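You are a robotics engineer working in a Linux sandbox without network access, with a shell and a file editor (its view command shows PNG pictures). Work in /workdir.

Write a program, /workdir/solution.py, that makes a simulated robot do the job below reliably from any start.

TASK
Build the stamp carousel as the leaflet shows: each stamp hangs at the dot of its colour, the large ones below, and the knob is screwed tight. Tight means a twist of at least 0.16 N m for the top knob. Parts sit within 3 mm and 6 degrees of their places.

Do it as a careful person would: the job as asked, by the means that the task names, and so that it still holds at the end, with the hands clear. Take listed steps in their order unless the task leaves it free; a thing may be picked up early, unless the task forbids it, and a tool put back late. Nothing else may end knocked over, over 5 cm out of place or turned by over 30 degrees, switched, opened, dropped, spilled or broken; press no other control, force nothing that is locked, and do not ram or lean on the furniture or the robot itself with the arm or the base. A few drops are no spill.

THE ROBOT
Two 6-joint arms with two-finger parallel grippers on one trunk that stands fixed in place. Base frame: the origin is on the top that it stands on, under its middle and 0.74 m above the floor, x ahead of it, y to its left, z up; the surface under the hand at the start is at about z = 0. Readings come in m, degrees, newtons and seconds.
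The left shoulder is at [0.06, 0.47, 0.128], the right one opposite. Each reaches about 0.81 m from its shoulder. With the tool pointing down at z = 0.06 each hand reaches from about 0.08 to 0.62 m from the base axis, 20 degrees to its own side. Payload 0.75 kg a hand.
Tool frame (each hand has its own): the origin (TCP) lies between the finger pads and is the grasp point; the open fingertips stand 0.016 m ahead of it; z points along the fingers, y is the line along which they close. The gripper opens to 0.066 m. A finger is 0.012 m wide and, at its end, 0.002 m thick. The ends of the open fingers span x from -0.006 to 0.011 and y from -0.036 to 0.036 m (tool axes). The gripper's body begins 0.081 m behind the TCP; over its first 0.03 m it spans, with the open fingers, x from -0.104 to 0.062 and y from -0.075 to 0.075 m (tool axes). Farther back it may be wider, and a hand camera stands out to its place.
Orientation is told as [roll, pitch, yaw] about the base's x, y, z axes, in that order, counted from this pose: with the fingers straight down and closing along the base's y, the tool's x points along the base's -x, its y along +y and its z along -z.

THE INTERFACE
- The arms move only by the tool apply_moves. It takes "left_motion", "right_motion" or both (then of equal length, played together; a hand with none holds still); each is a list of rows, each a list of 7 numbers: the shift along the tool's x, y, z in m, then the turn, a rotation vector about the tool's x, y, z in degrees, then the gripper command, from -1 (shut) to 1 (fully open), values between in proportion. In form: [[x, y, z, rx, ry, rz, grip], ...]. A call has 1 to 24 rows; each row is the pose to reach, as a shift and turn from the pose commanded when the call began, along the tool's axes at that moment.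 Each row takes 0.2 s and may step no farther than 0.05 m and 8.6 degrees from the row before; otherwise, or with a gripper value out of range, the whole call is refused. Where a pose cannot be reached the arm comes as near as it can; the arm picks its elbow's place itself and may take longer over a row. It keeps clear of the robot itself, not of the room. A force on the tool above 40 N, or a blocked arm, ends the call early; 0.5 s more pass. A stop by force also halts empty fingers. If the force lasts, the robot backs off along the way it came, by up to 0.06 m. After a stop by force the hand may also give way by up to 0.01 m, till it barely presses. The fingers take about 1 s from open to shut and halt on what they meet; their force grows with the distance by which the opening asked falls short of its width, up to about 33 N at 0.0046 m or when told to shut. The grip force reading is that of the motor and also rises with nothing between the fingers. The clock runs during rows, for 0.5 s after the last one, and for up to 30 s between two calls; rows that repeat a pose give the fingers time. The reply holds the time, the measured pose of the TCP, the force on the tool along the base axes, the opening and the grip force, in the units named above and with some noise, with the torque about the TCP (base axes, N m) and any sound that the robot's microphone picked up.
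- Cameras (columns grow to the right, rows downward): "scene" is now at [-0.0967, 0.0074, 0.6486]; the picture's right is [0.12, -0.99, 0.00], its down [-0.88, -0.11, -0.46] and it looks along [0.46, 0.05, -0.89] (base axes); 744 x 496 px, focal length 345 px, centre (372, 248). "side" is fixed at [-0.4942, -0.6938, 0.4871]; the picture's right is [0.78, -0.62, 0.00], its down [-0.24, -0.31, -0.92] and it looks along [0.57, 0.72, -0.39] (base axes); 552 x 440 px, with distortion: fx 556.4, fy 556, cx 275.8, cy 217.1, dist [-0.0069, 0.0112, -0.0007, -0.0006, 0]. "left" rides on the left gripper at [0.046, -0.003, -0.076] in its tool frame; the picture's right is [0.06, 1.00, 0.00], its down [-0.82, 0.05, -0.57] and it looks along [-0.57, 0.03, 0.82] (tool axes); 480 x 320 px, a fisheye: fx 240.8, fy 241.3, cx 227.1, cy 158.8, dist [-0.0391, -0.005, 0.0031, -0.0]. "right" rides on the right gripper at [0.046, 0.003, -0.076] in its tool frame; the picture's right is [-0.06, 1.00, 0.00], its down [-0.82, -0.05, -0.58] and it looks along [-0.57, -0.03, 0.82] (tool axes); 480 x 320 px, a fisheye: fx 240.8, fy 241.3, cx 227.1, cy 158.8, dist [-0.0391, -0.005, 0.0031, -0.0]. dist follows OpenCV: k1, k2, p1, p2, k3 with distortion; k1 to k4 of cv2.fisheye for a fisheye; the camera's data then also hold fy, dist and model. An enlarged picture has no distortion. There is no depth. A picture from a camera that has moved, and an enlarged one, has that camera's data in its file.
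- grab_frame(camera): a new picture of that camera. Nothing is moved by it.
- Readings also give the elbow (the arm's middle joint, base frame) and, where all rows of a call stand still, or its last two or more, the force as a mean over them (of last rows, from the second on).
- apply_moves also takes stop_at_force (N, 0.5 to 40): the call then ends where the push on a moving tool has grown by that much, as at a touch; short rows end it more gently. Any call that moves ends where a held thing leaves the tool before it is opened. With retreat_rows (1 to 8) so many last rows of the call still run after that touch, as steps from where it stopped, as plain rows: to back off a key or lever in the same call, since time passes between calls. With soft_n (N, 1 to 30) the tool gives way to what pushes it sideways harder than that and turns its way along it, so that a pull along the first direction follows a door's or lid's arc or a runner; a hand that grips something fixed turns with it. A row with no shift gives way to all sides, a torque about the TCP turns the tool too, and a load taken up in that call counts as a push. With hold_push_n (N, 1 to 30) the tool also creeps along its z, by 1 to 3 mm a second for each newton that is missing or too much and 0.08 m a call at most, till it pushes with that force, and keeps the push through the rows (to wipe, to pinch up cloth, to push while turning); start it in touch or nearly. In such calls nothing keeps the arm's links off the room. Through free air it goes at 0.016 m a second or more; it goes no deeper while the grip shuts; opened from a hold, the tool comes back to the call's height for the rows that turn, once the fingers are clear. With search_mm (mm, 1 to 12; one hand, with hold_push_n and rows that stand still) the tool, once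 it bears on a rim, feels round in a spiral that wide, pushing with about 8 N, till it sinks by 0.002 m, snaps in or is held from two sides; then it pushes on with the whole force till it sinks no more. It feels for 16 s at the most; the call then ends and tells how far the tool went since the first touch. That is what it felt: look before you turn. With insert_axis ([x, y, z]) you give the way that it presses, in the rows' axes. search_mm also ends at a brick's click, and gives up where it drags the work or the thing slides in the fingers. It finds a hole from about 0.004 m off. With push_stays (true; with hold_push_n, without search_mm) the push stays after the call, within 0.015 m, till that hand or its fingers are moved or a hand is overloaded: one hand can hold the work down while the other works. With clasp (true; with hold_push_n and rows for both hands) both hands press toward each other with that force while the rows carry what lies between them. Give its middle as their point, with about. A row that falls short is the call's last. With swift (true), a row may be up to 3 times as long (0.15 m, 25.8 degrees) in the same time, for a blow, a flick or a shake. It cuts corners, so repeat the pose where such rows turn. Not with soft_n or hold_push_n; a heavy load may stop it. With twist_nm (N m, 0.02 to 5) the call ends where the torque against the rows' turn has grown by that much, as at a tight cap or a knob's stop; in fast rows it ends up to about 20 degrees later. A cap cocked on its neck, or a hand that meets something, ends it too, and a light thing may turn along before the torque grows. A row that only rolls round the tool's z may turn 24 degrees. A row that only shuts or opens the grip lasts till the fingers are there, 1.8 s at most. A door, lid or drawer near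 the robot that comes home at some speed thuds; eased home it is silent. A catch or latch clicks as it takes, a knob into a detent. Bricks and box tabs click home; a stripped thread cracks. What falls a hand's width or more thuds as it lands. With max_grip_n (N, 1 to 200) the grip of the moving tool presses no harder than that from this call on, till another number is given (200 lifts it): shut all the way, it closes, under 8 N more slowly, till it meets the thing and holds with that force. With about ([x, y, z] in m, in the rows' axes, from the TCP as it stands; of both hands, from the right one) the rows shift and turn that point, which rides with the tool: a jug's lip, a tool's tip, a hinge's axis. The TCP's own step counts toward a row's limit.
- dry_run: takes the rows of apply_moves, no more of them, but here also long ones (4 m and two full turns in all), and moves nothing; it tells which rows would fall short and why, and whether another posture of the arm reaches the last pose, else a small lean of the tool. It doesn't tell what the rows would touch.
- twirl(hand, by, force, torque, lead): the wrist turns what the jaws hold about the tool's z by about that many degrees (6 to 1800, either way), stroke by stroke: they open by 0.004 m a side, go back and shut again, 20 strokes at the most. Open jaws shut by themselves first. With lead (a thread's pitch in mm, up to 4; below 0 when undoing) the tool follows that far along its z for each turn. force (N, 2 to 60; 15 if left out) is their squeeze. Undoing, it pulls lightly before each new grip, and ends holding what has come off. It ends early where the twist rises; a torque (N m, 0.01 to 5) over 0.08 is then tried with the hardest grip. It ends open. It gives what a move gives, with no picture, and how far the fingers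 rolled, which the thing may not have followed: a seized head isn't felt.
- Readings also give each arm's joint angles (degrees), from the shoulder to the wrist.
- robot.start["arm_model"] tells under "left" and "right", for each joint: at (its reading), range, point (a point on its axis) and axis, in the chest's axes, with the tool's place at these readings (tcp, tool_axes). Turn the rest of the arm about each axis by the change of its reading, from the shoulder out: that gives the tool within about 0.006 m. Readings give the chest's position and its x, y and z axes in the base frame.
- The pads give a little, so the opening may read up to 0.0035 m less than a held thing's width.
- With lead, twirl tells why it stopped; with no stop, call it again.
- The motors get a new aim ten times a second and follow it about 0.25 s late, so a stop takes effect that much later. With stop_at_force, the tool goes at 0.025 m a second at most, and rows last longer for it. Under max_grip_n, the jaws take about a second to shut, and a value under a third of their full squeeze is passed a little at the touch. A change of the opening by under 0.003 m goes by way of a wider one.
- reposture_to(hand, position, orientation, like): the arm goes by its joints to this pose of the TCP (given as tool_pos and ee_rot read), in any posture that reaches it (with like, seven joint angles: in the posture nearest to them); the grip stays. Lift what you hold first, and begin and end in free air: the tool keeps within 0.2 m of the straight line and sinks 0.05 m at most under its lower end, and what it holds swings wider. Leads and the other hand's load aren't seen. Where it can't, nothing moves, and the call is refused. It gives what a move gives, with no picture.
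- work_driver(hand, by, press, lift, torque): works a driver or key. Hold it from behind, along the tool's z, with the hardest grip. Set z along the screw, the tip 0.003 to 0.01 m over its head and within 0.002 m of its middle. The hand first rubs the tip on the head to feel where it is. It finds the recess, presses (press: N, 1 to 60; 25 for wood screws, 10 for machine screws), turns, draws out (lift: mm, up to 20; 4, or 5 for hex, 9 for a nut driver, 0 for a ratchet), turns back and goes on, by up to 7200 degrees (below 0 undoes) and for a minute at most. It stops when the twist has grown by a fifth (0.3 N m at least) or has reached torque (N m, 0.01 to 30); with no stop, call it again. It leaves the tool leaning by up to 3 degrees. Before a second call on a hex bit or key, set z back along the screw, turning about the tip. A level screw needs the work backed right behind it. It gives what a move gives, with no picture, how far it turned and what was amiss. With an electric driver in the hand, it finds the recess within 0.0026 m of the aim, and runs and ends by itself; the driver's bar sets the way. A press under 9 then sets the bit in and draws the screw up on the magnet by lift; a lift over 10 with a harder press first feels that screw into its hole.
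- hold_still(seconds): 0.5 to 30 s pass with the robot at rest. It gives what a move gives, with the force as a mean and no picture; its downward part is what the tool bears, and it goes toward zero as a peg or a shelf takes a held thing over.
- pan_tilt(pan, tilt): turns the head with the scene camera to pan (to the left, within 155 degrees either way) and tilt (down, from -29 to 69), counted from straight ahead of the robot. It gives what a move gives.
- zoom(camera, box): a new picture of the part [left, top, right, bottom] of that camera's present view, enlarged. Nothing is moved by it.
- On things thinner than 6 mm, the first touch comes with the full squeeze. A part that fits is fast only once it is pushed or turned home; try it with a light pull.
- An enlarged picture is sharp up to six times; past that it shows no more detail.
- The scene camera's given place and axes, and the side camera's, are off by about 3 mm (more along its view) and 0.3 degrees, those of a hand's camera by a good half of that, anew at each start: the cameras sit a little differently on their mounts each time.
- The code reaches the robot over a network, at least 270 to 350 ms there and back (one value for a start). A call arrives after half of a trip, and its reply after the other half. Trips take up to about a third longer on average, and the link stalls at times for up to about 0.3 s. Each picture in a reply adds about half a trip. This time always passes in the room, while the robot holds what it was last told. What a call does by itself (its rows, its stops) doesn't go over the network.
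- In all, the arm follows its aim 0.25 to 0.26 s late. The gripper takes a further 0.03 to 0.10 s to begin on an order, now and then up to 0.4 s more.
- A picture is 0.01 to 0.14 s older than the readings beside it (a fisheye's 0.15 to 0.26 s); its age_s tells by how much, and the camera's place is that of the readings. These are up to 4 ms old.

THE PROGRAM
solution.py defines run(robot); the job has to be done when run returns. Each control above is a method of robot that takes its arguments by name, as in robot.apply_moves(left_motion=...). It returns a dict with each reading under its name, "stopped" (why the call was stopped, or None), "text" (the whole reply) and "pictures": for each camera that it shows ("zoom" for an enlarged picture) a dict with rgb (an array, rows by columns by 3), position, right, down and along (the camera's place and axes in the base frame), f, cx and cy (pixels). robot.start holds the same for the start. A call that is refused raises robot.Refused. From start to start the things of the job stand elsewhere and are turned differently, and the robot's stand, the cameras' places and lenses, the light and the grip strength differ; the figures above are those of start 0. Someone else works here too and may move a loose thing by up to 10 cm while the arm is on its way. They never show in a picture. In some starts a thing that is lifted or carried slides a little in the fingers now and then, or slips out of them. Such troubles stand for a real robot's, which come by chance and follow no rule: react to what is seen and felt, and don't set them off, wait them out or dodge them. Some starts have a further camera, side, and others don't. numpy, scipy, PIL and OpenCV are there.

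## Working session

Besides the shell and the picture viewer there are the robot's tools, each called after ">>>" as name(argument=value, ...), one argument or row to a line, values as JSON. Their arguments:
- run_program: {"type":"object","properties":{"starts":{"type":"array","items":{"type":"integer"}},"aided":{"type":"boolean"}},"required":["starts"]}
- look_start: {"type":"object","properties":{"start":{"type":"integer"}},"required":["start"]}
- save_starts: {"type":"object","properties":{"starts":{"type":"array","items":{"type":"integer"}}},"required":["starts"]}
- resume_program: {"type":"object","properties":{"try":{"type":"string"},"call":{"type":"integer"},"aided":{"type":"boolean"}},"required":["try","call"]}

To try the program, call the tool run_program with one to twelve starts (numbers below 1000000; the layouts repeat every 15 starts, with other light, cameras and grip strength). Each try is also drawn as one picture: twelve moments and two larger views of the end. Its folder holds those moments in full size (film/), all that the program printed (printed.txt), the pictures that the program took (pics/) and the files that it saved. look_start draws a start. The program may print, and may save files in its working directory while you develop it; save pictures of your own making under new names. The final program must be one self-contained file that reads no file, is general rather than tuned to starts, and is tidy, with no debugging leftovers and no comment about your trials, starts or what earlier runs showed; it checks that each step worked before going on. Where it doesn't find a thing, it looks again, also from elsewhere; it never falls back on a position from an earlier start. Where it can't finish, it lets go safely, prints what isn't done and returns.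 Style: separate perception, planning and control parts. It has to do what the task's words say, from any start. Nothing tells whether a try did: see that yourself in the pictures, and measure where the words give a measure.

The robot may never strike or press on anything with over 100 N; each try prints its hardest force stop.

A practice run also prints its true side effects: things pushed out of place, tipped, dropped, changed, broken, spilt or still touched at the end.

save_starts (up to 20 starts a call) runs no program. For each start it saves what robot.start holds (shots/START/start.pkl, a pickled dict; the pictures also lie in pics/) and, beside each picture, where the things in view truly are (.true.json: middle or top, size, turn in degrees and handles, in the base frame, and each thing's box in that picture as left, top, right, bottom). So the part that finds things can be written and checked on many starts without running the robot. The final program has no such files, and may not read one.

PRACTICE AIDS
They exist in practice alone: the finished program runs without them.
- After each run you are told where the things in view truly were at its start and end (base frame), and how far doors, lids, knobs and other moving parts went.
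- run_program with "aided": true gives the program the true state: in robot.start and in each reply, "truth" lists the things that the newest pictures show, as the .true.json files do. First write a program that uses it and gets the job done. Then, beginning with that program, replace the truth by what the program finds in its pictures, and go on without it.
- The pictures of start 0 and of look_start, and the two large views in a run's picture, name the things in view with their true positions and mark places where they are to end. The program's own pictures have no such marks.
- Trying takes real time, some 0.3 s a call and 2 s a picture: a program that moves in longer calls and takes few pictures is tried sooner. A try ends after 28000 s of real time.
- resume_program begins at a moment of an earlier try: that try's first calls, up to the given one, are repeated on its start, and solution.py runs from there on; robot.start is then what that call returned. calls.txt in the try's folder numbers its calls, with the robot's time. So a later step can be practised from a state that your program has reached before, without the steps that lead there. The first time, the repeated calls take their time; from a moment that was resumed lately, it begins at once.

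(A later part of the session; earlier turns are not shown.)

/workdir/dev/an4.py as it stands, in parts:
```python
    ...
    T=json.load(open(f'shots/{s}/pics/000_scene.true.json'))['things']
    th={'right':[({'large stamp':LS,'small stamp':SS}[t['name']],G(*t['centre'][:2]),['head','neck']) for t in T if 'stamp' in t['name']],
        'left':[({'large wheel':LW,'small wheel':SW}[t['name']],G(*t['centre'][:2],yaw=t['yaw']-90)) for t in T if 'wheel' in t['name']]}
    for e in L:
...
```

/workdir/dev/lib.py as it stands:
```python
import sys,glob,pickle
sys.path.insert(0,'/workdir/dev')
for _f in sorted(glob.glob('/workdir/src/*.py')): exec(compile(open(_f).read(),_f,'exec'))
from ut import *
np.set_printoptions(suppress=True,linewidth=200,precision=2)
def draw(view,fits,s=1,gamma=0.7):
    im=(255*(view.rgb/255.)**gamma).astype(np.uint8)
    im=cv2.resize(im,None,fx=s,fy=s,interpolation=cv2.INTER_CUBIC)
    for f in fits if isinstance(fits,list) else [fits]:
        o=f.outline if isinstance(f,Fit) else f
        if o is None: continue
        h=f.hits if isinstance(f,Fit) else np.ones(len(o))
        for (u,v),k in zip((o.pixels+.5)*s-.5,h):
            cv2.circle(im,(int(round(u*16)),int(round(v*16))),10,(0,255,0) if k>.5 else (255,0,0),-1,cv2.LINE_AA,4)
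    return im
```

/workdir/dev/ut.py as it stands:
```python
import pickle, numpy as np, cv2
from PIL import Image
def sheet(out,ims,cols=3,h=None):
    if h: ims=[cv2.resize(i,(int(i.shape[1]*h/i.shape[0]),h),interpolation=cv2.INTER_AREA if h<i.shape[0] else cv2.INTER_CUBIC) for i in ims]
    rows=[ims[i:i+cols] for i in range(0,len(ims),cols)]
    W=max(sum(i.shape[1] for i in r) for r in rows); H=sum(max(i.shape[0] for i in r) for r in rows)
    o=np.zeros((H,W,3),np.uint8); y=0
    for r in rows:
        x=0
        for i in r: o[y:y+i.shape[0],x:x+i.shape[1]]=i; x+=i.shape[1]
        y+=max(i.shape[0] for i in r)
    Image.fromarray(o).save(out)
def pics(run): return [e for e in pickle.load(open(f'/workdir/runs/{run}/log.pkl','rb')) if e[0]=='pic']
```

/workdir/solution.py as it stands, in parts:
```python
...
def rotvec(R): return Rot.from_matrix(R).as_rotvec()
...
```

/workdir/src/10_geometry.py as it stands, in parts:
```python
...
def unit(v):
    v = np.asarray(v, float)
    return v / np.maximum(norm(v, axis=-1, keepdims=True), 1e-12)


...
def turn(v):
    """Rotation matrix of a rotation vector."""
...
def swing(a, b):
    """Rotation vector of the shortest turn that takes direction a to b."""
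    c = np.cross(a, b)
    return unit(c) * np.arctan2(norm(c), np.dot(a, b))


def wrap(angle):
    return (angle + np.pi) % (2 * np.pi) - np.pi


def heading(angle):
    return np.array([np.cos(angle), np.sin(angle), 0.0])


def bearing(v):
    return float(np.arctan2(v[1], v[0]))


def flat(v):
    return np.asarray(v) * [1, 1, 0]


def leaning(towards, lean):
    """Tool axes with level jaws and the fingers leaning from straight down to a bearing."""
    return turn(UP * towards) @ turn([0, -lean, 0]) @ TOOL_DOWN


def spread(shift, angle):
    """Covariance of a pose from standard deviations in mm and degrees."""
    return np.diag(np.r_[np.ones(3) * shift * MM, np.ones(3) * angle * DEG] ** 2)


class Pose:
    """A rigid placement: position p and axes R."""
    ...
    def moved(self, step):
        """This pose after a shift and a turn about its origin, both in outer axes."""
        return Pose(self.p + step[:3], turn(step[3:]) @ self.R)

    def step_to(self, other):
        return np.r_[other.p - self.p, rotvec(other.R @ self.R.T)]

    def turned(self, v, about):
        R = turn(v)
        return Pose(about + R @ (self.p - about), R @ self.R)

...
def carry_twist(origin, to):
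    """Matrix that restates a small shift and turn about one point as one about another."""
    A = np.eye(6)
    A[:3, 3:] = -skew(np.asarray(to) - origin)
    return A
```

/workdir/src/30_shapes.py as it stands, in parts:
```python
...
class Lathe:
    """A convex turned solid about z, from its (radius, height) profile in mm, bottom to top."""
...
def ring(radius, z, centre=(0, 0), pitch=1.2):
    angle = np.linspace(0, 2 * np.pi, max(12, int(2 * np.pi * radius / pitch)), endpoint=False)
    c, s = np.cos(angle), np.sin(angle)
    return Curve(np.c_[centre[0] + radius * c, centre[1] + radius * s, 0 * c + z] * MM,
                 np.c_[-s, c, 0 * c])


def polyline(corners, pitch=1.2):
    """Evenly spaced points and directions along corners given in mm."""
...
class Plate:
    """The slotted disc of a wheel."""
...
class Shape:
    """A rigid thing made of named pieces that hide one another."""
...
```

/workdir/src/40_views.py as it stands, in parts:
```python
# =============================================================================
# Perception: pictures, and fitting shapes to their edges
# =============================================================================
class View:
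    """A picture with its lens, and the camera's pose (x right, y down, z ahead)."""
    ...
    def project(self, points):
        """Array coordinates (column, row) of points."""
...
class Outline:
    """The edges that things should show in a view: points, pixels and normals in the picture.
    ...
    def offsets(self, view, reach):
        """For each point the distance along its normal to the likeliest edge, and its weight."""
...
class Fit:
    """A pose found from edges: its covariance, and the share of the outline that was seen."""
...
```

```bash
cd /workdir; cat > src/20_chain.py <<'E'
class Chain:
    """Kinematics of one arm: waist, shoulder, elbow, forearm roll, wrist bend and wrist roll."""

    def __init__(self, start, hand):
        model = start["arm_model"][hand]
        shoulder, elbow, wrist = (np.array(model["point"][k]) for k in (1, 3, 5))
        self.shoulder = shoulder + start["chest position"]
        self.upper, self.fore = norm(elbow - shoulder), norm(wrist - elbow)
        self.hand = norm(model["tcp"] - wrist)
        ahead = np.cross(model["axis"][1], UP)
        self.crook = (np.arctan2((elbow - shoulder) @ ahead, (elbow - shoulder)[2])
                      - model["at"][1] * DEG)
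        self.limits = np.array(model["range"])[[0, 1, 3, 4, 5, 6]] * DEG

    def links(self, q):
        """The tool's pose, and each joint's axis with a point on it."""
        waist = turn(UP * q[0])
        elbow = self.shoulder + self.upper * waist @ turn([0, q[1] + self.crook, 0])[:, 2]
        fore = waist @ turn([0, q[1] + q[2], 0]) @ turn(UP * q[3])
        wrist = elbow + self.fore * fore[:, 2]
        R = fore @ turn([0, q[4], 0]) @ turn(UP * q[5])
        axes = np.array([UP, waist[:, 1], waist[:, 1], fore[:, 2], fore[:, 1], R[:, 2]])
        points = np.array([self.shoulder, self.shoulder, elbow, wrist, wrist, wrist])
        return Pose(wrist + self.hand * R[:, 2], R), axes, points

    def pose(self, q):
        return self.links(q)[0]

    def jacobian(self, q):
        pose, axes, points = self.links(q)
        return np.vstack([np.cross(axes, pose.p - points).T, axes.T])

    def stretch(self, pose):
        """The share of the arm's full reach that a pose takes."""
        return norm(pose.p - self.hand * pose.axis - self.shoulder) / (self.upper + self.fore)

    def joints(self, pose):
        """Joint angles for a pose, with the elbow up and the forearm rolled the least."""
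        d = pose.p - self.hand * pose.axis - self.shoulder
        a, b, c = self.upper, self.fore, norm(d)
        lift = np.arccos(np.clip((a * a + c * c - b * b) / (2 * a * c), -1, 1))
        bend = np.arccos(np.clip((c * c - a * a - b * b) / (2 * a * b), -1, 1))
        q = [bearing(d), np.arctan2(norm(d[:2]), d[2]) - lift - self.crook, bend + self.crook]
        W = (turn(UP * q[0]) @ turn([0, q[1] + q[2], 0])).T @ pose.R
        side = 1 if W[0, 2] >= 0 else -1
        return np.array([*q, np.arctan2(side * W[1, 2], side * W[0, 2]),
                         side * np.arccos(np.clip(W[2, 2], -1, 1)),
                         np.arctan2(side * W[2, 1], -side * W[2, 0])])

    def loads(self, q):
        """Roughly the torque of the arm's own weight on each joint, in N m."""
        pose, axes, points = self.links(q)
        weights = [(6.0, points[2], 1), (8.0, points[3], 2), (3.4, pose.p, 5)]
        return np.array([sum(axes[j] @ np.cross(at - points[j], -w * UP)
                             for w, at, last in weights if j <= last) for j in range(6)])


E
cat > src/35_parts.py <<'E'
def dome(radius, z, flat_radius, top):
    return [(flat_radius + (radius - flat_radius) * np.cos(a), z + (top - z) * np.sin(a))
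            for a in np.linspace(0, np.pi / 2, 5)]


def stamp_shape(head, base):
    return Shape(head=Lathe([(head - 0.5, 33.5), (head, 34), *dome(head, 48.2, head - 4.2, 52.3),
                             (0.1, 53)]),
                 neck=Lathe([(4, 14.2), (4, 33.5)]),
                 base=Lathe([(base, 3), (base, 11.3), (base - 1.2, 12.6), (4, 14.2)]),
                 sole=Lathe([(base - 1, 0), (base - 1, 3)]))


def sleeve_shape(length):
    return Shape(tube=Lathe([(9.4, 0), (9.9, 0.5), (9.9, length - 0.5), (9.4, length)]),
                 bore=ring(5.15, length))


def wheel_shape(radius, slots, seat, dot_circle, dot):
    dots = {f"dot{k}": ring(dot, 4, dot_circle * heading(2 * np.pi * k / slots), 1.6)
            for k in range(slots)}
    return Shape(plate=Plate(radius, slots, seat, 4, 4.55, 5.3, 6.75),
                 hub=Lathe([(9.75, 4), (9.75, 20)]), bore=ring(5.15, 20), **dots)


LARGE_STAMP = stamp_shape(11.4, 16)
SMALL_STAMP = stamp_shape(8.4, 10)
SHORT_SLEEVE = sleeve_shape(48)
LONG_SLEEVE = sleeve_shape(58)
LARGE_WHEEL = wheel_shape(82, 8, 66.75, 46.2, 7.55)
SMALL_WHEEL = wheel_shape(50, 5, 37.75, 23.2, 5.55)
KNOB = Shape(stem=Lathe([(8.4, 0), (8.9, 0.5), (8.9, 13.4)]),
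             cap=Lathe([(9.4, 13.4), (13.8, 17.5), *dome(13.8, 26.1, 10.6, 30.4), (0.1, 31)]))
FOOT = Shape(disc=Lathe([(62, 0), (62, 7.6), (60.5, 9.1), (40, 14), (16, 18)], 3),
             collar=Lathe([(16, 18), (14, 22)], 2),
             post=Lathe([(5, 22), (5, 168), (4, 169)], 2),
             thread=Lathe([(4, 169), (4, 180), (3, 181)], 0.6),
             tip=ring(3, 181, pitch=0.6))


class Fingers:
    """Both fingers at an opening, in the tool's frame, as their hand's camera sees them."""

    CORNERS = np.array([(-22.3, 5.79, -42), (-1.42, -0.05, 15.67), (6.07, 0, 15.71),
                        (8.36, 1.45, 16), (16, 18.26, -22)])

    def __init__(self, width):
        self.sides = [(self.CORNERS + [0, width / 2 / MM, 0]) * [1, side, 1] for side in (1, -1)]

    def edges(self, eye, only=None):
        lines = [polyline(part, 1.5) for c in self.sides for part in (c[:3], c[3:])]
        points = np.vstack([line[0] for line in lines])
        return points, np.vstack([line[1] for line in lines]), np.full(len(points), "finger")

    def hides(self, points, eye):
        hidden = np.zeros(len(points), bool)
        for corners in self.sides:
            c = corners * MM - eye
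            walls = unit(np.cross(c[[0, 1, 3]], c[[1, 2, 4]]))
            walls *= np.sign(walls @ (c[0] + c[4]))[:, None]
            hidden |= (unit(points - eye) @ walls.T > -0.012).all(1)
        return hidden & ((np.abs(points[:, 1]) > self.sides[0][2, 1] * MM - 2 * MM)
                         | (points[:, 2] > 0.01) | (points[:, 0] < 0))


class Body:
    """A thing of the job: its shape, where it is believed to be and how surely."""

    def __init__(self, name, shape, pose=None, cov=None):
        self.name, self.shape, self.pose, self.cov = name, shape, pose, cov


E
cat > src/70_arm.py <<'E'
# =============================================================================
# Control: one arm with its gripper and camera
# =============================================================================

OPEN_WIDTH = 0.066


class Setback(Exception):
    """A step did not work as planned."""


class Calibration:
    """Kalman filter for where the tool truly is, given the motors' angles.

    Its state: six joint offsets, the misplacement of the arm's base, and a passing error (play in
    the gears) that is forgotten as the tool travels.
    """

    PASSING = spread(0.8, 0.25)

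    def __init__(self, chain):
        self.chain = chain
        self.pivot = np.array([0.12, 0.0, 0.05])
        self.x = np.zeros(18)
        self.P = np.zeros((18, 18))
        self.P[:6, :6] = np.diag((np.array([0.7, 0.7, 0.7, 2, 2, 2.5]) * DEG) ** 2)
        self.P[6:12, 6:12] = spread(3, 0.3)
        self.P[12:, 12:] = self.PASSING

    def pose(self, q):
        pose = self.chain.pose(q + self.x[:6]).turned(self.x[9:12], self.pivot) + self.x[6:9]
        return pose.moved(self.x[12:])

    def joints(self, pose):
        pose = (pose.moved(-self.x[12:]) + -self.x[6:9]).turned(-self.x[9:12], self.pivot)
        return self.chain.joints(pose) - self.x[:6]

    def slopes(self, q):
        return np.hstack([self.chain.jacobian(q + self.x[:6]),
                          carry_twist(self.pivot, self.pose(q).p), np.eye(6)])

    def cov(self, q):
        M = self.slopes(q)
        return M @ self.P @ M.T

    def travel(self, distance):
        kept = np.exp(-(distance + 3 * MM) / 0.08)
        fade = np.r_[np.ones(12), np.full(6, kept)]
        self.x *= fade
        self.P *= np.outer(fade, fade)
        self.P[12:, 12:] += (1 - kept ** 2) * self.PASSING

    def correct(self, q, step, before, after):
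        """Takes its share of a measured step whose covariance went from before to after."""
        gain = self.P @ self.slopes(q).T @ np.linalg.inv(before)
        self.x += gain @ step
        self.P -= gain @ (before - after) @ gain.T


class Arm:
    """Moves the tool to true poses, making up for sag and friction in the joints."""

    SAG = np.array([0, -0.13, -0.15, -0.4, -0.4, 0]) * DEG
    FRICTION = np.array([0.24, 0.25, 0.22, 0.05, 0.08, 0.1]) * DEG
    FRICTION_PER_LOAD = np.array([0, 0.035, 0.035, 0, 0, 0]) * DEG

    def __init__(self, robot, hand):
        self.robot, self.hand = robot, hand
        self.chain = Chain(robot.start, hand)
        self.calibration = Calibration(self.chain)
        self.q = None
        self.take(robot.start)
        self.command = self.chain.pose(self.q)
        self.in_step = False
        self.opening = OPEN_WIDTH
        self.trim = np.zeros(6)
        self.lens = View(robot.start["pictures"][hand])
        self.told_mount = self.mount = self.chain.pose(self.q).inv() @ self.lens.told

    # -- readings

    def take(self, reply):
        angles = Rotation.from_euler("xyz", reply[f"{self.hand}_ee_rot"], degrees=True)
        self.note(Pose(reply[f"{self.hand}_tool_pos"], angles.as_matrix() @ TOOL_DOWN))
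        self.width = reply[f"{self.hand}_width"]
        self.force = np.array(reply[f"{self.hand}_wrist_force"])
        return reply

    def note(self, reading):
        if self.q is not None:
            step = self.chain.pose(self.q).step_to(reading)
            self.calibration.travel(norm(step[:3]) + 0.1 * norm(step[3:]))
        self.q = self.chain.joints(reading)

    @property
    def pose(self):
        return self.calibration.pose(self.q)

    # -- motion

    def send(self, commands, **options):
        """Plays poses as the motors read them, one row each; the reply of the last call."""
        while True:
            batch, commands = commands[:24], commands[24:]
            steps = [self.command.inv() @ pose for pose in batch]
            grip = float(np.clip(2 * self.opening / OPEN_WIDTH - 1, -1, 1))
            rows = [[*s.p.tolist(), *(rotvec(s.R) / DEG).tolist(), grip] for s in steps]
            reply = self.take(self.robot.apply_moves(**{f"{self.hand}_motion": rows}, **options))
            self.command = batch[-1]
            if reply["stopped"]:
                self.command, self.in_step = self.chain.pose(self.q), False
            if reply["stopped"] or not commands:
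                return reply

    def follow(self, path, pace=0.025, **options):
        """Goes through motor angles in turn, at most pace metres a row."""
        commands, last, drive = [self.command], self.q, np.zeros(6)
        for q in path:
            drive = np.clip(drive + (q - last) / (0.03 * DEG), -1, 1)
            load = self.chain.loads(q)
            aim = self.chain.pose(q + self.trim + self.SAG * load
                                  + drive * (self.FRICTION + self.FRICTION_PER_LOAD * abs(load)))
            start = commands[-1]
            step = start.step_to(aim)
            count = int(max(norm(step[:3]) / pace, norm(step[3:]) / (8 * DEG))) + 1
            commands += [start.moved(step * (k + 1) / count) for k in range(count)]
            last = q
        return self.send(commands[1:], **options)

    def glide(self, poses, pace=0.01, **options):
        """Goes along straight lines through true poses."""
        path, start = [], self.pose
        for pose in poses:
            step = start.step_to(pose)
            count = int(max(norm(step[:3]) / pace, norm(step[3:]) / (5 * DEG))) + 1
            path += [self.calibration.joints(start.moved(step * (k + 1) / count))
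                     for k in range(count)]
            start = pose
        return self.follow(path, 0.045, **options)

    def settle(self, pose, point=(0, 0, 0), within=(0.6, 1.0), tries=6):
        """Nudges a point of the tool until it is within (sideways, up or down) mm of its place."""
        goal = pose(point)
        for _ in range(tries):
            now = self.pose
            miss, askew = goal - now(point), now.step_to(pose)[3:]
            if (norm(miss[:2]) < within[0] * MM and abs(miss[2]) < within[1] * MM
                    and norm(askew) < 0.8 * DEG):
                return True
            askew *= max(0, 1 - 0.2 * DEG / max(norm(askew), 1e-9))
            q = self.calibration.joints(now.turned(askew, now(point)) + miss)
            if self.follow([q], 0.01)["stopped"]:
                return False
            self.trim = np.clip(self.trim + 0.3 * (q - self.q), -0.4 * DEG, 0.4 * DEG)
        return False

    def resync(self):
        """Makes the commanded pose known again; only in free air."""
        if not self.in_step:
            pose = self.chain.pose(self.q + self.SAG * self.chain.loads(self.q))
            angles = Rotation.from_matrix(pose.R @ TOOL_DOWN).as_euler("xyz", degrees=True)
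            self.take(self.robot.reposture_to(hand=self.hand, position=pose.p.tolist(),
                                              orientation=angles.tolist()))
            self.command, self.in_step = pose, True

    def grip(self, opening, **options):
        self.opening = opening
        return self.send([self.command], **options)

    # -- the hand's camera

    def view(self, points=None, margin=0.0):
        """A new picture; with points, one enlarged to show them and margin metres round them."""
        if points is None:
            picture = self.robot.grab_frame(camera=self.hand)["pictures"][self.hand]
        else:
            self.lens.pose = self.pose @ self.mount
            box = box_round(self.lens, points, margin, 1.0)
            picture = self.robot.zoom(camera=self.hand, box=box)["pictures"]["zoom"]
        view = View(picture)
        self.note(view.told @ self.told_mount.inv())
        view.pose = self.pose @ self.mount
        return view

    def fingers(self):
        return Fingers(self.width), self.pose

    def calibrate_mount(self):
        """Finds how the camera sits on the hand from the fingers in its picture."""
        fingers, tool = self.fingers()
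        view = self.view(tool(fingers.edges(None)[0]), 0.003)
        tool = self.pose
        fit = fit_pose(view, [(fingers, view.pose.inv() @ tool)], view.pose, spread(2, 0.17))
        if fit.share > 0.6:
            self.mount = (fit.pose @ self.mount.inv()).inv() @ view.pose
        return fit.share > 0.6

    def sight(self, view, things, origin, cov=None, screens=(), least=0.4):
        """Corrects the tool's pose by things of known place, whose joint doubt about origin is cov.

        Returns the fit, and the step about origin that the things take; no step if they don't show.
        """
        frame = Pose(self.pose.p)
        A = carry_twist(origin, frame.p)
        cov = np.zeros((6, 6)) if cov is None else cov
        doubt = self.calibration.cov(self.q) + A @ cov @ A.T
        placed = [(shape, frame.inv() @ pose, *only) for shape, pose, *only in things]
        fit = fit_pose(view, placed, frame, doubt, [self.fingers(), *screens])
        if fit.share < least or fit.support < 25:
            return fit, None
        step = frame.step_to(fit.pose)
        self.calibration.correct(self.q, -step, doubt, fit.cov)
        view.pose = self.pose @ self.mount
        return fit, cov @ A.T @ np.linalg.solve(doubt, step)


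E
cat >> src/40_views.py <<'E'
def box_round(view, points, margin, aspect):
    """The box of a whole picture that shows points with margin metres round them."""
    points = np.atleast_2d(points)
    pixels = view.project(points) + 0.5
    pad = margin * view.focal[0] / norm(points - view.pose.p, axis=1, keepdims=True)
    low, high = (np.clip(p, 0, view.size) for p in ((pixels - pad).min(0), (pixels + pad).max(0)))
    half = np.array([aspect, 1]) * np.clip(((high - low) / [aspect, 1]).max() / 2,
                                           view.size[1] / 12, view.size[1] / 2)
    middle = np.clip((low + high) / 2, half, view.size - half)
    return [int(round(x)) for x in (*(middle - half), *(middle + half))]


E
cat > dev/hook.py <<'E'


# ---- development hooks
import pickle as _pk, os as _os, time as _time, traceback as _tb
np.set_printoptions(suppress=True,linewidth=200,precision=2)
_S={'n':0,'call':0,'clock':0}
def _rec(*x):
    with open('rec.pkl','ab') as f: _pk.dump(_plain(x),f)
_NAMES={id(v):k for k,v in list(globals().items()) if isinstance(v,Shape)}
def _plain(x):
    if isinstance(x,Pose): return {'_':'Pose','p':x.p,'R':x.R}
    if isinstance(x,Shape): return {'_':'Shape','n':_NAMES.get(id(x))}
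    if isinstance(x,Fingers): return {'_':'Fingers','w':x.sides[0][2,1]*2e-3}
    if isinstance(x,(list,tuple)): return type(x)(_plain(y) for y in x)
    if isinstance(x,dict): return {k:_plain(v) for k,v in x.items()}
    if type(x).__module__ not in ('builtins','numpy'): return {'_':'obj','c':type(x).__name__,'d':_plain(x.__dict__)}
    return x
def log(*a):
    with open('log.txt','a') as f: print('[%d %.0fs]'%(_S['call'],_S['clock']),*a,file=f)
def P(p): return '%s tilt %.1f yaw %.1f'%(np.round(p.p*1e3,1),p.tilt/DEG,p.yaw/DEG)
_vi=View.__init__
def _vinit(self,picture,pose=None):
    _vi(self,picture,pose); self._id=picture.get('_id')
View.__init__=_vinit
_fit=fit_pose
def fit_pose(view,things,guess,cov,screens=(),*a,**k):
    t=_time.process_time(); f=_fit(view,things,guess,cov,screens,*a,**k); _S['n']+=1
    _rec('fit',_S['n'],getattr(view,'_id',None),view.pose,list(things),guess,cov,list(screens),f.pose,f.share,a,k)
    s=guess.step_to(f.pose)
    log('   fit',_S['n'],_NAMES.get(id(things[0][0]),'?'),len(things),'share %.2f n %d'%(f.share,f.support),np.round(s[:3]*1e3,1),np.round(s[3:]/DEG,1),'chi %.0f'%(s@np.linalg.solve(cov,s)),'%.1fs'%(_time.process_time()-t))
    return f
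class _Robot:
    def __init__(s,r):
        s._r=r; s.start=r.start; s.Refused=r.Refused; s.truth=r.start.get('truth')
        for k,p in r.start.get('pictures',{}).items(): p['_id']='s'+k
        _rec('start',dict(r.start))
    def __getattr__(s,name):
        def f(**kw):
            try: r=getattr(s._r,name)(**kw)
            except s.Refused as e: log('REFUSED',name,e); raise
            _S['call']+=1; _S['clock']=r.get('clock',_S['clock'])
            if r.get('truth'): s.truth=r['truth']
            for p in r.get('pictures',{}).values():
                p['_id']=_S['call']; q=dict(p); q['rgb']=cv2.imencode('.png',np.asarray(p['rgb']))[1].tobytes(); _rec('pic',_S['call'],kw,q)
            _rec('call',_S['call'],name,kw,{k:v for k,v in r.items() if k!='pictures'})
            odd=[l for l in r['text'].split('\n') if not l.startswith(('clock','left_','right_','chest','head pan','stops so far','hardest')) and 'joints allow' not in l and 'of its own' not in l and l.strip()]
            if odd and name not in('grab_frame','zoom'): log('  >>',name,' | '.join(odd)[:600])
            return r
        return f
_send=Arm.send
def _send2(self,commands,**o):
    q0=self.q; r=_send(self,commands,**o); _rec('move',_S['call'],self.hand,q0,self.chain.joints(commands[-1]),self.q,self.in_step and not o,self.chain.loads(self.q),self.pose,self.force,self.width); return r
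Arm.send=_send2
_settle=Arm.settle
def _settle2(self,pose,point=(0,0,0),*a,**k):
    c=_S['call']; ok=_settle(self,pose,point,*a,**k); log('   settle',self.hand,ok,_S['call']-c,np.round((pose(point)-self.pose(point))*1e3,1),'trim',self.trim/DEG); return ok
Arm.settle=_settle2
_run=run
def run(robot):
    try: _run(_Robot(robot))
    except Exception: log(_tb.format_exc()); print(_tb.format_exc()[-600:])
E
cat >> dev/lib.py <<'E'
def _un(x):
    if isinstance(x,dict):
        k=x.get('_')
        if k=='Pose': return Pose(x['p'],x['R'])
        if k=='Shape': return globals().get(x['n'])
        if k=='Fingers': return Fingers(x['w'])
        if k=='obj':
            o=object.__new__(globals()[x['c']]); o.__dict__.update(_un(x['d'])); return o
        return {a:_un(b) for a,b in x.items()}
    if isinstance(x,(list,tuple)): return type(x)(_un(y) for y in x)
    return x
class Run:
    def __init__(s,name):
        s.dir=sorted(glob.glob(f'/workdir/runs/*{name}'))[-1]; s.pics={}; s.fits={}; s.calls={}; s.moves=[]; s.other=[]; s.kw={}
        with open(s.dir+'/rec.pkl','rb') as f:
            while True:
                try: e=pickle.load(f)
                except Exception: break
                if e[0]=='start': s.start=e[1]; s.pics.update({'s'+k:p for k,p in e[1].get('pictures',{}).items()})
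                elif e[0]=='pic': s.pics[e[1]]=e[3]; s.kw[e[1]]=e[2]
                elif e[0]=='fit': s.fits[e[1]]=e[2:]
                elif e[0]=='call': s.calls[e[1]]=e[2:]
                elif e[0]=='move': s.moves.append(_un(e[1:]))
                else: s.other.append(_un(e))
    def pic(s,i):
        p=dict(s.pics[i])
        if isinstance(p['rgb'],bytes): p['rgb']=cv2.imdecode(np.frombuffer(p['rgb'],np.uint8),1)
        return p
    def fit(s,n):
        i,vp,things,guess,cov,screens,pose,share,a,k=_un(s.fits[n])
        return View(s.pic(i),vp),things,guess,cov,screens,pose
    def overlay(s,n,scale=1,refit=False):
        v,things,guess,cov,screens,pose=s.fit(n)
        if refit: pose=fit_pose(v,things,guess,cov,screens).pose
        o=Outline(v,[(a,pose@b,*c) for a,b,*c in things],screens)
        if len(o):
            off,sure=o.offsets(v,2); f=Fit(pose,cov,None,o,(abs(off)<1.3)*np.minimum(1,2*sure))
        else: f=Fit(pose,cov)
        im=draw(v,f,scale)
        if v.size[0]==480: im=im[::-1,::-1].copy()
        cv2.putText(im,'%d @%s %.2f'%(n,s.fits[n][0],f.share),(3,16),0,.55,(0,255,255),2); return im
E
cat > dev/show.py <<'E'
from lib import *
r=Run(sys.argv[1]); h=int(sys.argv[2]); cols=int(sys.argv[3]); I=[]
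for a in sys.argv[4:]:
    if a[0]=='p':
        im=r.pic(int(a[1:]))['rgb']; im=(255*(im/255.)**.8).astype(np.uint8); im=im[::-1,::-1].copy() if im.shape[1]==480 else im; cv2.putText(im,a,(3,16),0,.55,(0,255,255),2); I.append(im)
    else: I.append(r.overlay(int(a.lstrip('r')),2 if h>520 else 1,a[0]=='r'))
sheet('/workdir/pics/a.png',I,cols,h)
E
cat > dev/e5.py <<'E'
def truth(robot,name):
    return [(t['centre'],t['yaw'],t['tilt'],t['foot_top_z']) for t in robot.truth if t['name']==name]
def side(robot,X,m=0.05,cam='side'):
    v=View(robot.start['pictures'][cam]); robot.zoom(camera=cam,box=box_round(v,X,m,v.size[0]/v.size[1])); log('PIC',cam)
def around(b): return b.pose(b.shape.edges(np.array([.1,0,.1]))[0])
def held_look(A,b,held,cov,view,screens=()):
    f=fit_pose(view,[(b.shape,held)],A.pose,cov,[A.fingers(),*screens]); h=A.pose.inv()@f.pose@held
    log('held',b.name,'world',P(A.pose@h),'change',np.round(held.step_to(h)[:3]*1e3,1),held.step_to(h)[3:]/DEG); return h
def pick(robot,A,b,z,lean,opening,pad,force,az=None):
    az=bearing(b.pose.p-A.chain.shoulder) if az is None else az
    R=leaning(az,lean*DEG); T=Pose(b.pose.p+UP*z*MM-R@(np.array(pad)*MM),R)
    A.opening=opening; H=T+UP*0.028
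    A.glide([Pose([*A.pose.p[:2],max(A.pose.p[2],.11)],A.pose.R),Pose([*H.p[:2],max(H.p[2],.085)],R),H],.025)
    v=A.view(around(b),.012); A.sight(v,[(b.shape,b.pose)],b.pose.p,spread([.5,.5,.1],[.01,.01,.5]))
    A.glide([T+UP*.002]); A.settle(T,within=(.7,.8))
    v=A.view(around(b),.008); f,s=A.sight(v,[(b.shape,b.pose)],b.pose.p,spread([.5,.5,.1],[.01,.01,.5])); b.pose=b.pose.moved(s)
    A.settle(T+s[:3],within=(.8,1))
    held=A.pose.inv()@b.pose; r=A.grip(0,max_grip_n=force); log('grip',b.name,A.width,r[A.hand+'_grasp_force'],A.q/DEG)
    A.glide([A.pose+UP*.015],.005); b.pose=A.pose@held
    return held_look(A,b,held,spread(1,1.5),A.view(around(b),.008))
def thread(robot,A,b,held,foot,seat,mode):
    top=foot.pose.p+UP*.181; az=bearing(top-A.chain.shoulder)
    def T(z):
        now=A.pose@held; t=A.pose.turned(swing(now.axis,UP),now.p); t=t.turned(UP*wrap(az-bearing(np.cross(t.R[:,1],UP))),now.p)
        return t+(flat(foot.pose.p)+UP*z-t(held.p))
    t=T(.205); A.glide([Pose([.2,.21,.13],A.pose.R),t+[0,.1,0],t],.025)
    for z in (.190,.185,.185):
        A.glide([T(z)]) if abs(A.pose(held.p)[2]-z)>.003 else None; A.settle(T(z),held.p)
        v=A.view([top+UP*.03,top-UP*.04],.02); A.sight(v,[(FOOT,foot.pose)],top,None,[(b.shape,A.pose@held)]); held=held_look(A,b,held,spread(.5,.7),v)
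    side(robot,top,.03); side(robot,top,.03,'scene')
    A.settle(T(.184),held.p,(.4,1)); 
    for z in (.176,.166,.15):
        A.glide([T(z)],.004); log('down',z,(A.pose(held.p)-flat(top))*1e3,A.force)
    side(robot,top,.03); log(truth(robot,b.name),truth(robot,'carousel foot'))
    for z in np.linspace(.15,seat,5)[1:]:
        A.glide([T(z)],.005,**mode); log('down',z,(A.pose(held.p)-flat(top))*1e3,A.force)
    side(robot,top-UP*.06,.11); log(truth(robot,b.name),truth(robot,'carousel foot'))
    A.view(); A.grip(.034); back=-heading(az)
    A.glide([A.pose+back*.02+UP*.008,A.pose+back*.08+UP*.06]); side(robot,top-UP*.1,.1,'scene'); log(truth(robot,b.name),truth(robot,'carousel foot'))
    foot.pose=Pose([*truth(robot,'carousel foot')[0][0][:2],0]); A.resync()
def run(robot):
    L,R=Arm(robot,'left'),Arm(robot,'right')
    S={'carousel foot':FOOT,'short sleeve':SHORT_SLEEVE,'long sleeve':LONG_SLEEVE,'large wheel':LARGE_WHEEL,'small wheel':SMALL_WHEEL,'large stamp':LARGE_STAMP,'small stamp':SMALL_STAMP}
    B=[Body(t['name'],S[t['name']],Pose([*t['centre'][:2],t['foot_top_z'][0]],turn(UP*(t['yaw']-90)*DEG))) for t in robot.truth]; N={b.name:b for b in B}
    for A in (L,R): log('mount',A.calibrate_mount(),A.told_mount.step_to(A.mount)*1e3)
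    L.glide([Pose([.16,.25,.13],leaning(-65*DEG,0))],.03); L.resync()
    L.sight(L.view(),[(N[k].shape,N[k].pose) for k in ('large wheel','small wheel')],np.zeros(3))
    foot=N['carousel foot']
    b=N['short sleeve']; held=pick(robot,L,b,39,32,.04,(2.4,0,10),200); thread(robot,L,b,held,foot,.026,{})
    b=N['large wheel']; held=pick(robot,L,b,13,20,.036,(2.4,0,11),200); thread(robot,L,b,held,foot,.080,{})
E
cat > mk <<'E'
#!/bin/bash
cd /workdir; cat src/*.py $1 dev/hook.py > solution.py; python3 -m py_compile solution.py; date
E
chmod +x mk; ./mk dev/e5.py
```

```text
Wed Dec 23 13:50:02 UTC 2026
```

>>> run_program(
  starts=[1],
  aided=true,
)

```text
start 1: the program ran to its end; ended at 119 s after 99 calls; force stops 0; side effects: none; picture: runs/007_start1/film.png
truly, at the start (base frame, m): carousel foot middle [0.138, -0.006, 0.09], turned -77.0 degrees; short sleeve middle [0.201, 0.15, 0.032], turned -83.0 degrees; large wheel middle [0.131, 0.268, 0.018], turned -58.0 degrees; large stamp middle [0.137, -0.222, 0.035], turned -91.0 degrees; large stamp middle [0.006, -0.279, 0.035], turned -91.0 degrees; large stamp middle [0.071, -0.338, 0.035], turned -91.0 degrees; large stamp middle [0.202, -0.164, 0.035], turned -91.0 degrees; large stamp middle [0.072, -0.163, 0.035], turned -91.0 degrees; large stamp middle [0.201, -0.281, 0.035], turned -91.0 degrees; large stamp middle [0.007, -0.221, 0.035], turned -91.0 degrees; large stamp middle [0.136, -0.281, 0.035], turned -91.0 degrees; long sleeve middle [0.14, 0.141, 0.037], turned -83.0 degrees; small wheel middle [0.025, 0.161, 0.018], turned -58.0 degrees; small stamp middle [0.006, -0.338, 0.035], turned -91.0 degrees; small stamp middle [0.072, -0.221, 0.035], turned -91.0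 degrees; small stamp middle [0.007, -0.162, 0.035], turned -91.0 degrees
truly, at the end (base frame, m): carousel foot middle [0.138, -0.006, 0.09], turned -77.0 degrees; short sleeve middle [0.138, -0.006, 0.046], turned -102.0 degrees; large wheel middle [0.138, -0.006, 0.08], turned -68.0 degrees; large stamp middle [0.137, -0.222, 0.035], turned -91.0 degrees; large stamp middle [0.006, -0.279, 0.035], turned -91.0 degrees; large stamp middle [0.071, -0.338, 0.035], turned -91.0 degrees; large stamp middle [0.202, -0.164, 0.035], turned -91.0 degrees; large stamp middle [0.072, -0.163, 0.035], turned -91.0 degrees; large stamp middle [0.201, -0.281, 0.035], turned -91.0 degrees; large stamp middle [0.007, -0.221, 0.035], turned -91.0 degrees; large stamp middle [0.136, -0.281, 0.035], turned -91.0 degrees; long sleeve middle [0.14, 0.141, 0.037], turned -83.0 degrees; small wheel middle [0.025, 0.162, 0.018], turned -58.0 degrees; small stamp middle [0.006, -0.338, 0.035], turned -91.0 degrees; small stamp middle [0.072, -0.221, 0.035], turned -91.0 degrees; small stamp middle [0.007, -0.162, 0.035], turned -91.0 degrees
```

```bash
cd /workdir; D=$(ls -d runs/* | tail -1); cat $D/log.txt
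```

```text
[1 0s]    fit 1 ? 1 share 0.98 n 145 [-1.   0.1 -1.2] [-0.  0.  0.] chi 1 0.2s
[1 0s] mount True [-0.98 -0.07 -1.24 -0.74 -0.64  0.32]
[2 0s]    fit 2 ? 1 share 1.00 n 148 [-0.1  1.1  2.1] [ 0. -0.  0.] chi 2 0.1s
[2 0s] mount True [-0.14 -1.11  2.15  0.84  0.07  0.59]
[5 6s]    fit 3 LARGE_WHEEL 2 share 0.87 n 833 [1.1 7.9 0.2] [ 1.6  0.6 -2.4] chi 3 0.1s
[7 9s]    fit 4 SHORT_SLEEVE 1 share 1.00 n 154 [ 2.7 -0.1 -0.5] [0.3 0.3 0.2] chi 2 0.1s
[13 15s]    settle left True 5 [-0.2  0.2  0.2] trim [ 0.02 -0.13 -0.08 -0.25  0.12  0.19]
[14 15s]    fit 5 SHORT_SLEEVE 1 share 1.00 n 154 [ 0.2 -0.2 -0.1] [0. 0. 0.] chi 0 0.1s
[17 19s]    settle left True 3 [ 0.4 -0.5  0.4] trim [-0.03 -0.13 -0.13  0.16 -0.05 -0.23]
[18 21s] grip short sleeve 0.0179 30.9 [-64.7   -6.55 139.8   -2.46  17.15   5.74]
[20 22s]    fit 6 SHORT_SLEEVE 1 share 1.00 n 112 [ 0.1 -0.6 -0.6] [ 0.1  0.4 -0. ] chi 1 0.1s
[20 22s] held short sleeve world [200.7 151.   22.1] tilt 0.6 yaw -172.8 change [ 0.  -0.4  0.7] [ 0.3   0.26 -0.16]
[22 28s]    settle left True 0 [ 0.3 -0.2  0.1] trim [-0.03 -0.13 -0.13  0.16 -0.05 -0.23]
[23 28s]    fit 7 FOOT 1 share 0.90 n 97 [-0.6 -0.1 -0.4] [ 0.1  0.2 -0. ] chi 0 0.1s
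[23 28s]    fit 8 SHORT_SLEEVE 1 share 0.97 n 65 [-0.   0.3  0.5] [ 0.2 -0.   0. ] chi 1 0.0s
[23 28s] held short sleeve world [137.7  -4.8 190.5] tilt 0.2 yaw 172.7 change [ 0.1  0.1 -0.6] [-0.04  0.22  0.03]
[24 30s]    settle left True 0 [ 0.2 -0.4 -0.4] trim [-0.03 -0.13 -0.13  0.16 -0.05 -0.23]
[25 30s]    fit 9 FOOT 1 share 0.84 n 88 [ 0.  -0.1  0.1] [0. 0. 0.] chi 0 0.1s
[25 30s]    fit 10 SHORT_SLEEVE 1 share 0.96 n 76 [-0.   0.2 -0.2] [-0.4 -0.1  0. ] chi 1 0.0s
[25 30s] held short sleeve world [136.9  -4.9 185.1] tilt 0.3 yaw 172.7 change [-0.1 -0.   0.2] [-0.01 -0.46  0.  ]
[31 36s]    settle left False 6 [ 0.2 -0.9  2.3] trim [-0.04 -0.27 -0.32  0.14  0.02 -0.14]
[32 36s]    fit 11 FOOT 1 share 0.86 n 91 [-0.1 -0.   0. ] [ 0.   0.1 -0. ] chi 0 0.1s
[32 36s]    fit 12 SHORT_SLEEVE 1 share 0.97 n 90 [ 0.  -0.  -0.1] [-0. -0.  0.] chi 0 0.0s
[32 36s] held short sleeve world [137.   -4.5 183. ] tilt 0.3 yaw 172.7 change [-0.   0.   0.1] [-0.01 -0.03  0.  ]
[33 36s] PIC side
[34 36s] PIC scene
[40 44s]    settle left False 6 [-1.   0.9 -0.6] trim [-0.02 -0.3  -0.22 -0.15 -0.07  0.14]
[41 45s] down 0.176 [  0.16  -0.34 177.12] [ 1.8 -9.5  1.5]
[42 46s] down 0.166 [ -0.52  -1.38 169.7 ] [ 0.6 -2.3  8.2]
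[43 48s] down 0.15 [  0.84  -1.67 153.35] [ 0.3 -0.8  3.1]
[44 48s] PIC side
[44 48s] [([0.139, -0.007, 0.177], -102.0, 2, [0.152, 0.201])] [([0.138, -0.006, 0.09], -77.0, 0, [0.0, 0.181])]
[45 51s] down 0.119 [  0.76  -2.38 131.28] [ 0.7  3.6 10.8]
[46 54s] down 0.088 [ 0.39 -0.94 97.43] [-0.7  5.4  8.3]
[47 56s] down 0.056999999999999995 [ 0.74 -0.75 63.91] [1.  3.5 8.3]
[48 59s] down 0.026 [ 0.5  -0.76 28.71] [ 0.8 -0.6  3.3]
[49 59s] PIC side
[49 59s] [([0.138, -0.006, 0.052], -103.0, 1, [0.028, 0.076])] [([0.138, -0.006, 0.09], -77.0, 0, [0.0, 0.181])]
[53 64s] PIC scene
[53 64s] [([0.138, -0.006, 0.046], -102.0, 0, [0.022, 0.07])] [([0.138, -0.006, 0.09], -77.0, 0, [0.0, 0.181])]
[55 67s]    fit 13 LARGE_WHEEL 1 share 0.93 n 517 [ 0.   0.5 -0.2] [ 0.  -0.  -0.3] chi 0 0.1s
[59 72s]    settle left True 3 [-0.2  0.4 -0.8] trim [-0.13 -0.15 -0.15  0.23  0.05 -0.3 ]
[60 72s]    fit 14 LARGE_WHEEL 1 share 0.90 n 440 [ 0.3  0.2 -0. ] [ 0.  -0.  -0.2] chi 0 0.1s
[61 74s]    settle left True 1 [-0.5 -0.5 -0. ] trim [-0.17 -0.16 -0.12  0.18 -0.02 -0.4 ]
[62 75s] grip large wheel 0.0189 31.2 [-68.22 -25.4  158.28  -1.29  29.22   5.87]
[64 77s]    fit 15 LARGE_WHEEL 1 share 0.90 n 399 [ 0.8 -0.4 -0.3] [-0.1  0.  -0.3] chi 1 0.1s
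[64 77s] held large wheel world [131.  269.6  23.3] tilt 0.1 yaw -148.0 change [-0.5  0.6  0.5] [ 0.16 -0.07  0.3 ]
[72 89s]    settle left False 6 [ 0.6  0.2 -0.8] trim [ 0.05 -0.17  0.02  0.09 -0.28 -0.02]
[73 89s]    fit 16 FOOT 1 share 0.00 n 0 [0. 0. 0.] [0. 0. 0.] chi 0 0.0s
[73 89s]    fit 17 LARGE_WHEEL 1 share 0.82 n 132 [ 0.  -0.  -0.1] [0.  0.1 0.1] chi 0 0.1s
[73 89s] held large wheel world [136.8  -5.4 190.9] tilt 0.2 yaw -157.7 change [ 0.  -0.   0.1] [ 0.07  0.03 -0.14]
[74 90s]    settle left True 0 [-0.2  0.5  0.8] trim [ 0.05 -0.17  0.02  0.09 -0.28 -0.02]
[75 90s]    fit 18 FOOT 1 share 0.00 n 0 [0. 0. 0.] [0. 0. 0.] chi 0 0.0s
[75 90s]    fit 19 LARGE_WHEEL 1 share 0.86 n 168 [-0. -0. -0.] [ 0. -0. -0.] chi 0 0.1s
[75 90s] held large wheel world [137.2  -5.7 184.3] tilt 0.1 yaw -157.7 change [-0. -0.  0.] [-0.    0.01  0.  ]
[77 93s]    settle left True 2 [ 0.1 -0.5  0.9] trim [ 0.06 -0.22 -0.04  0.1  -0.3   0.06]
[78 93s]    fit 20 FOOT 1 share 0.00 n 0 [0. 0. 0.] [0. 0. 0.] chi 0 0.0s
[78 93s]    fit 21 LARGE_WHEEL 1 share 0.86 n 162 [ 0. -0. -0.] [-0. -0.  0.] chi 0 0.1s
[78 93s] held large wheel world [137.2  -5.1 184.8] tilt 0.3 yaw -157.7 change [-0.  0.  0.] [-0.01 -0.   -0.02]
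[79 93s] PIC side
[80 93s] PIC scene
[86 101s]    settle left False 6 [ 0.3 -0.8  0.8] trim [ 0.11 -0.39 -0.07  0.03 -0.11  0.13]
[87 102s] down 0.176 [  0.33   0.36 176.34] [-0.1 -4.1  1.5]
[88 103s] down 0.166 [  0.3    0.06 168.47] [-1.1 -0.9  2.1]
[89 105s] down 0.15 [  0.6   -0.34 153.08] [ 0.1 -2.1  3.1]
[90 105s] PIC side
[90 105s] [([0.138, -0.006, 0.163], -68.0, 0, [0.152, 0.173])] [([0.138, -0.006, 0.09], -77.0, 0, [0.0, 0.181])]
[91 107s] down 0.1325 [  0.52  -0.71 135.72] [ 0.5 -1.1  2.4]
[92 109s] down 0.11499999999999999 [  0.55  -0.64 118.  ] [ 0.2 -2.3  2.8]
[93 111s] down 0.0975 [  0.5   -0.71 100.06] [ 0.9 -1.1  1.9]
[94 113s] down 0.08 [ 0.54 -0.79 83.19] [-0.9 -1.5  3.1]
[95 113s] PIC side
[95 113s] [([0.138, -0.006, 0.093], -68.0, 1, [0.082, 0.104])] [([0.138, -0.006, 0.09], -77.0, 0, [0.0, 0.181])]
[99 118s] PIC scene
[99 118s] [([0.138, -0.006, 0.08], -68.0, 0, [0.07, 0.09])] [([0.138, -0.006, 0.09], -77.0, 0, [0.0, 0.181])]
```

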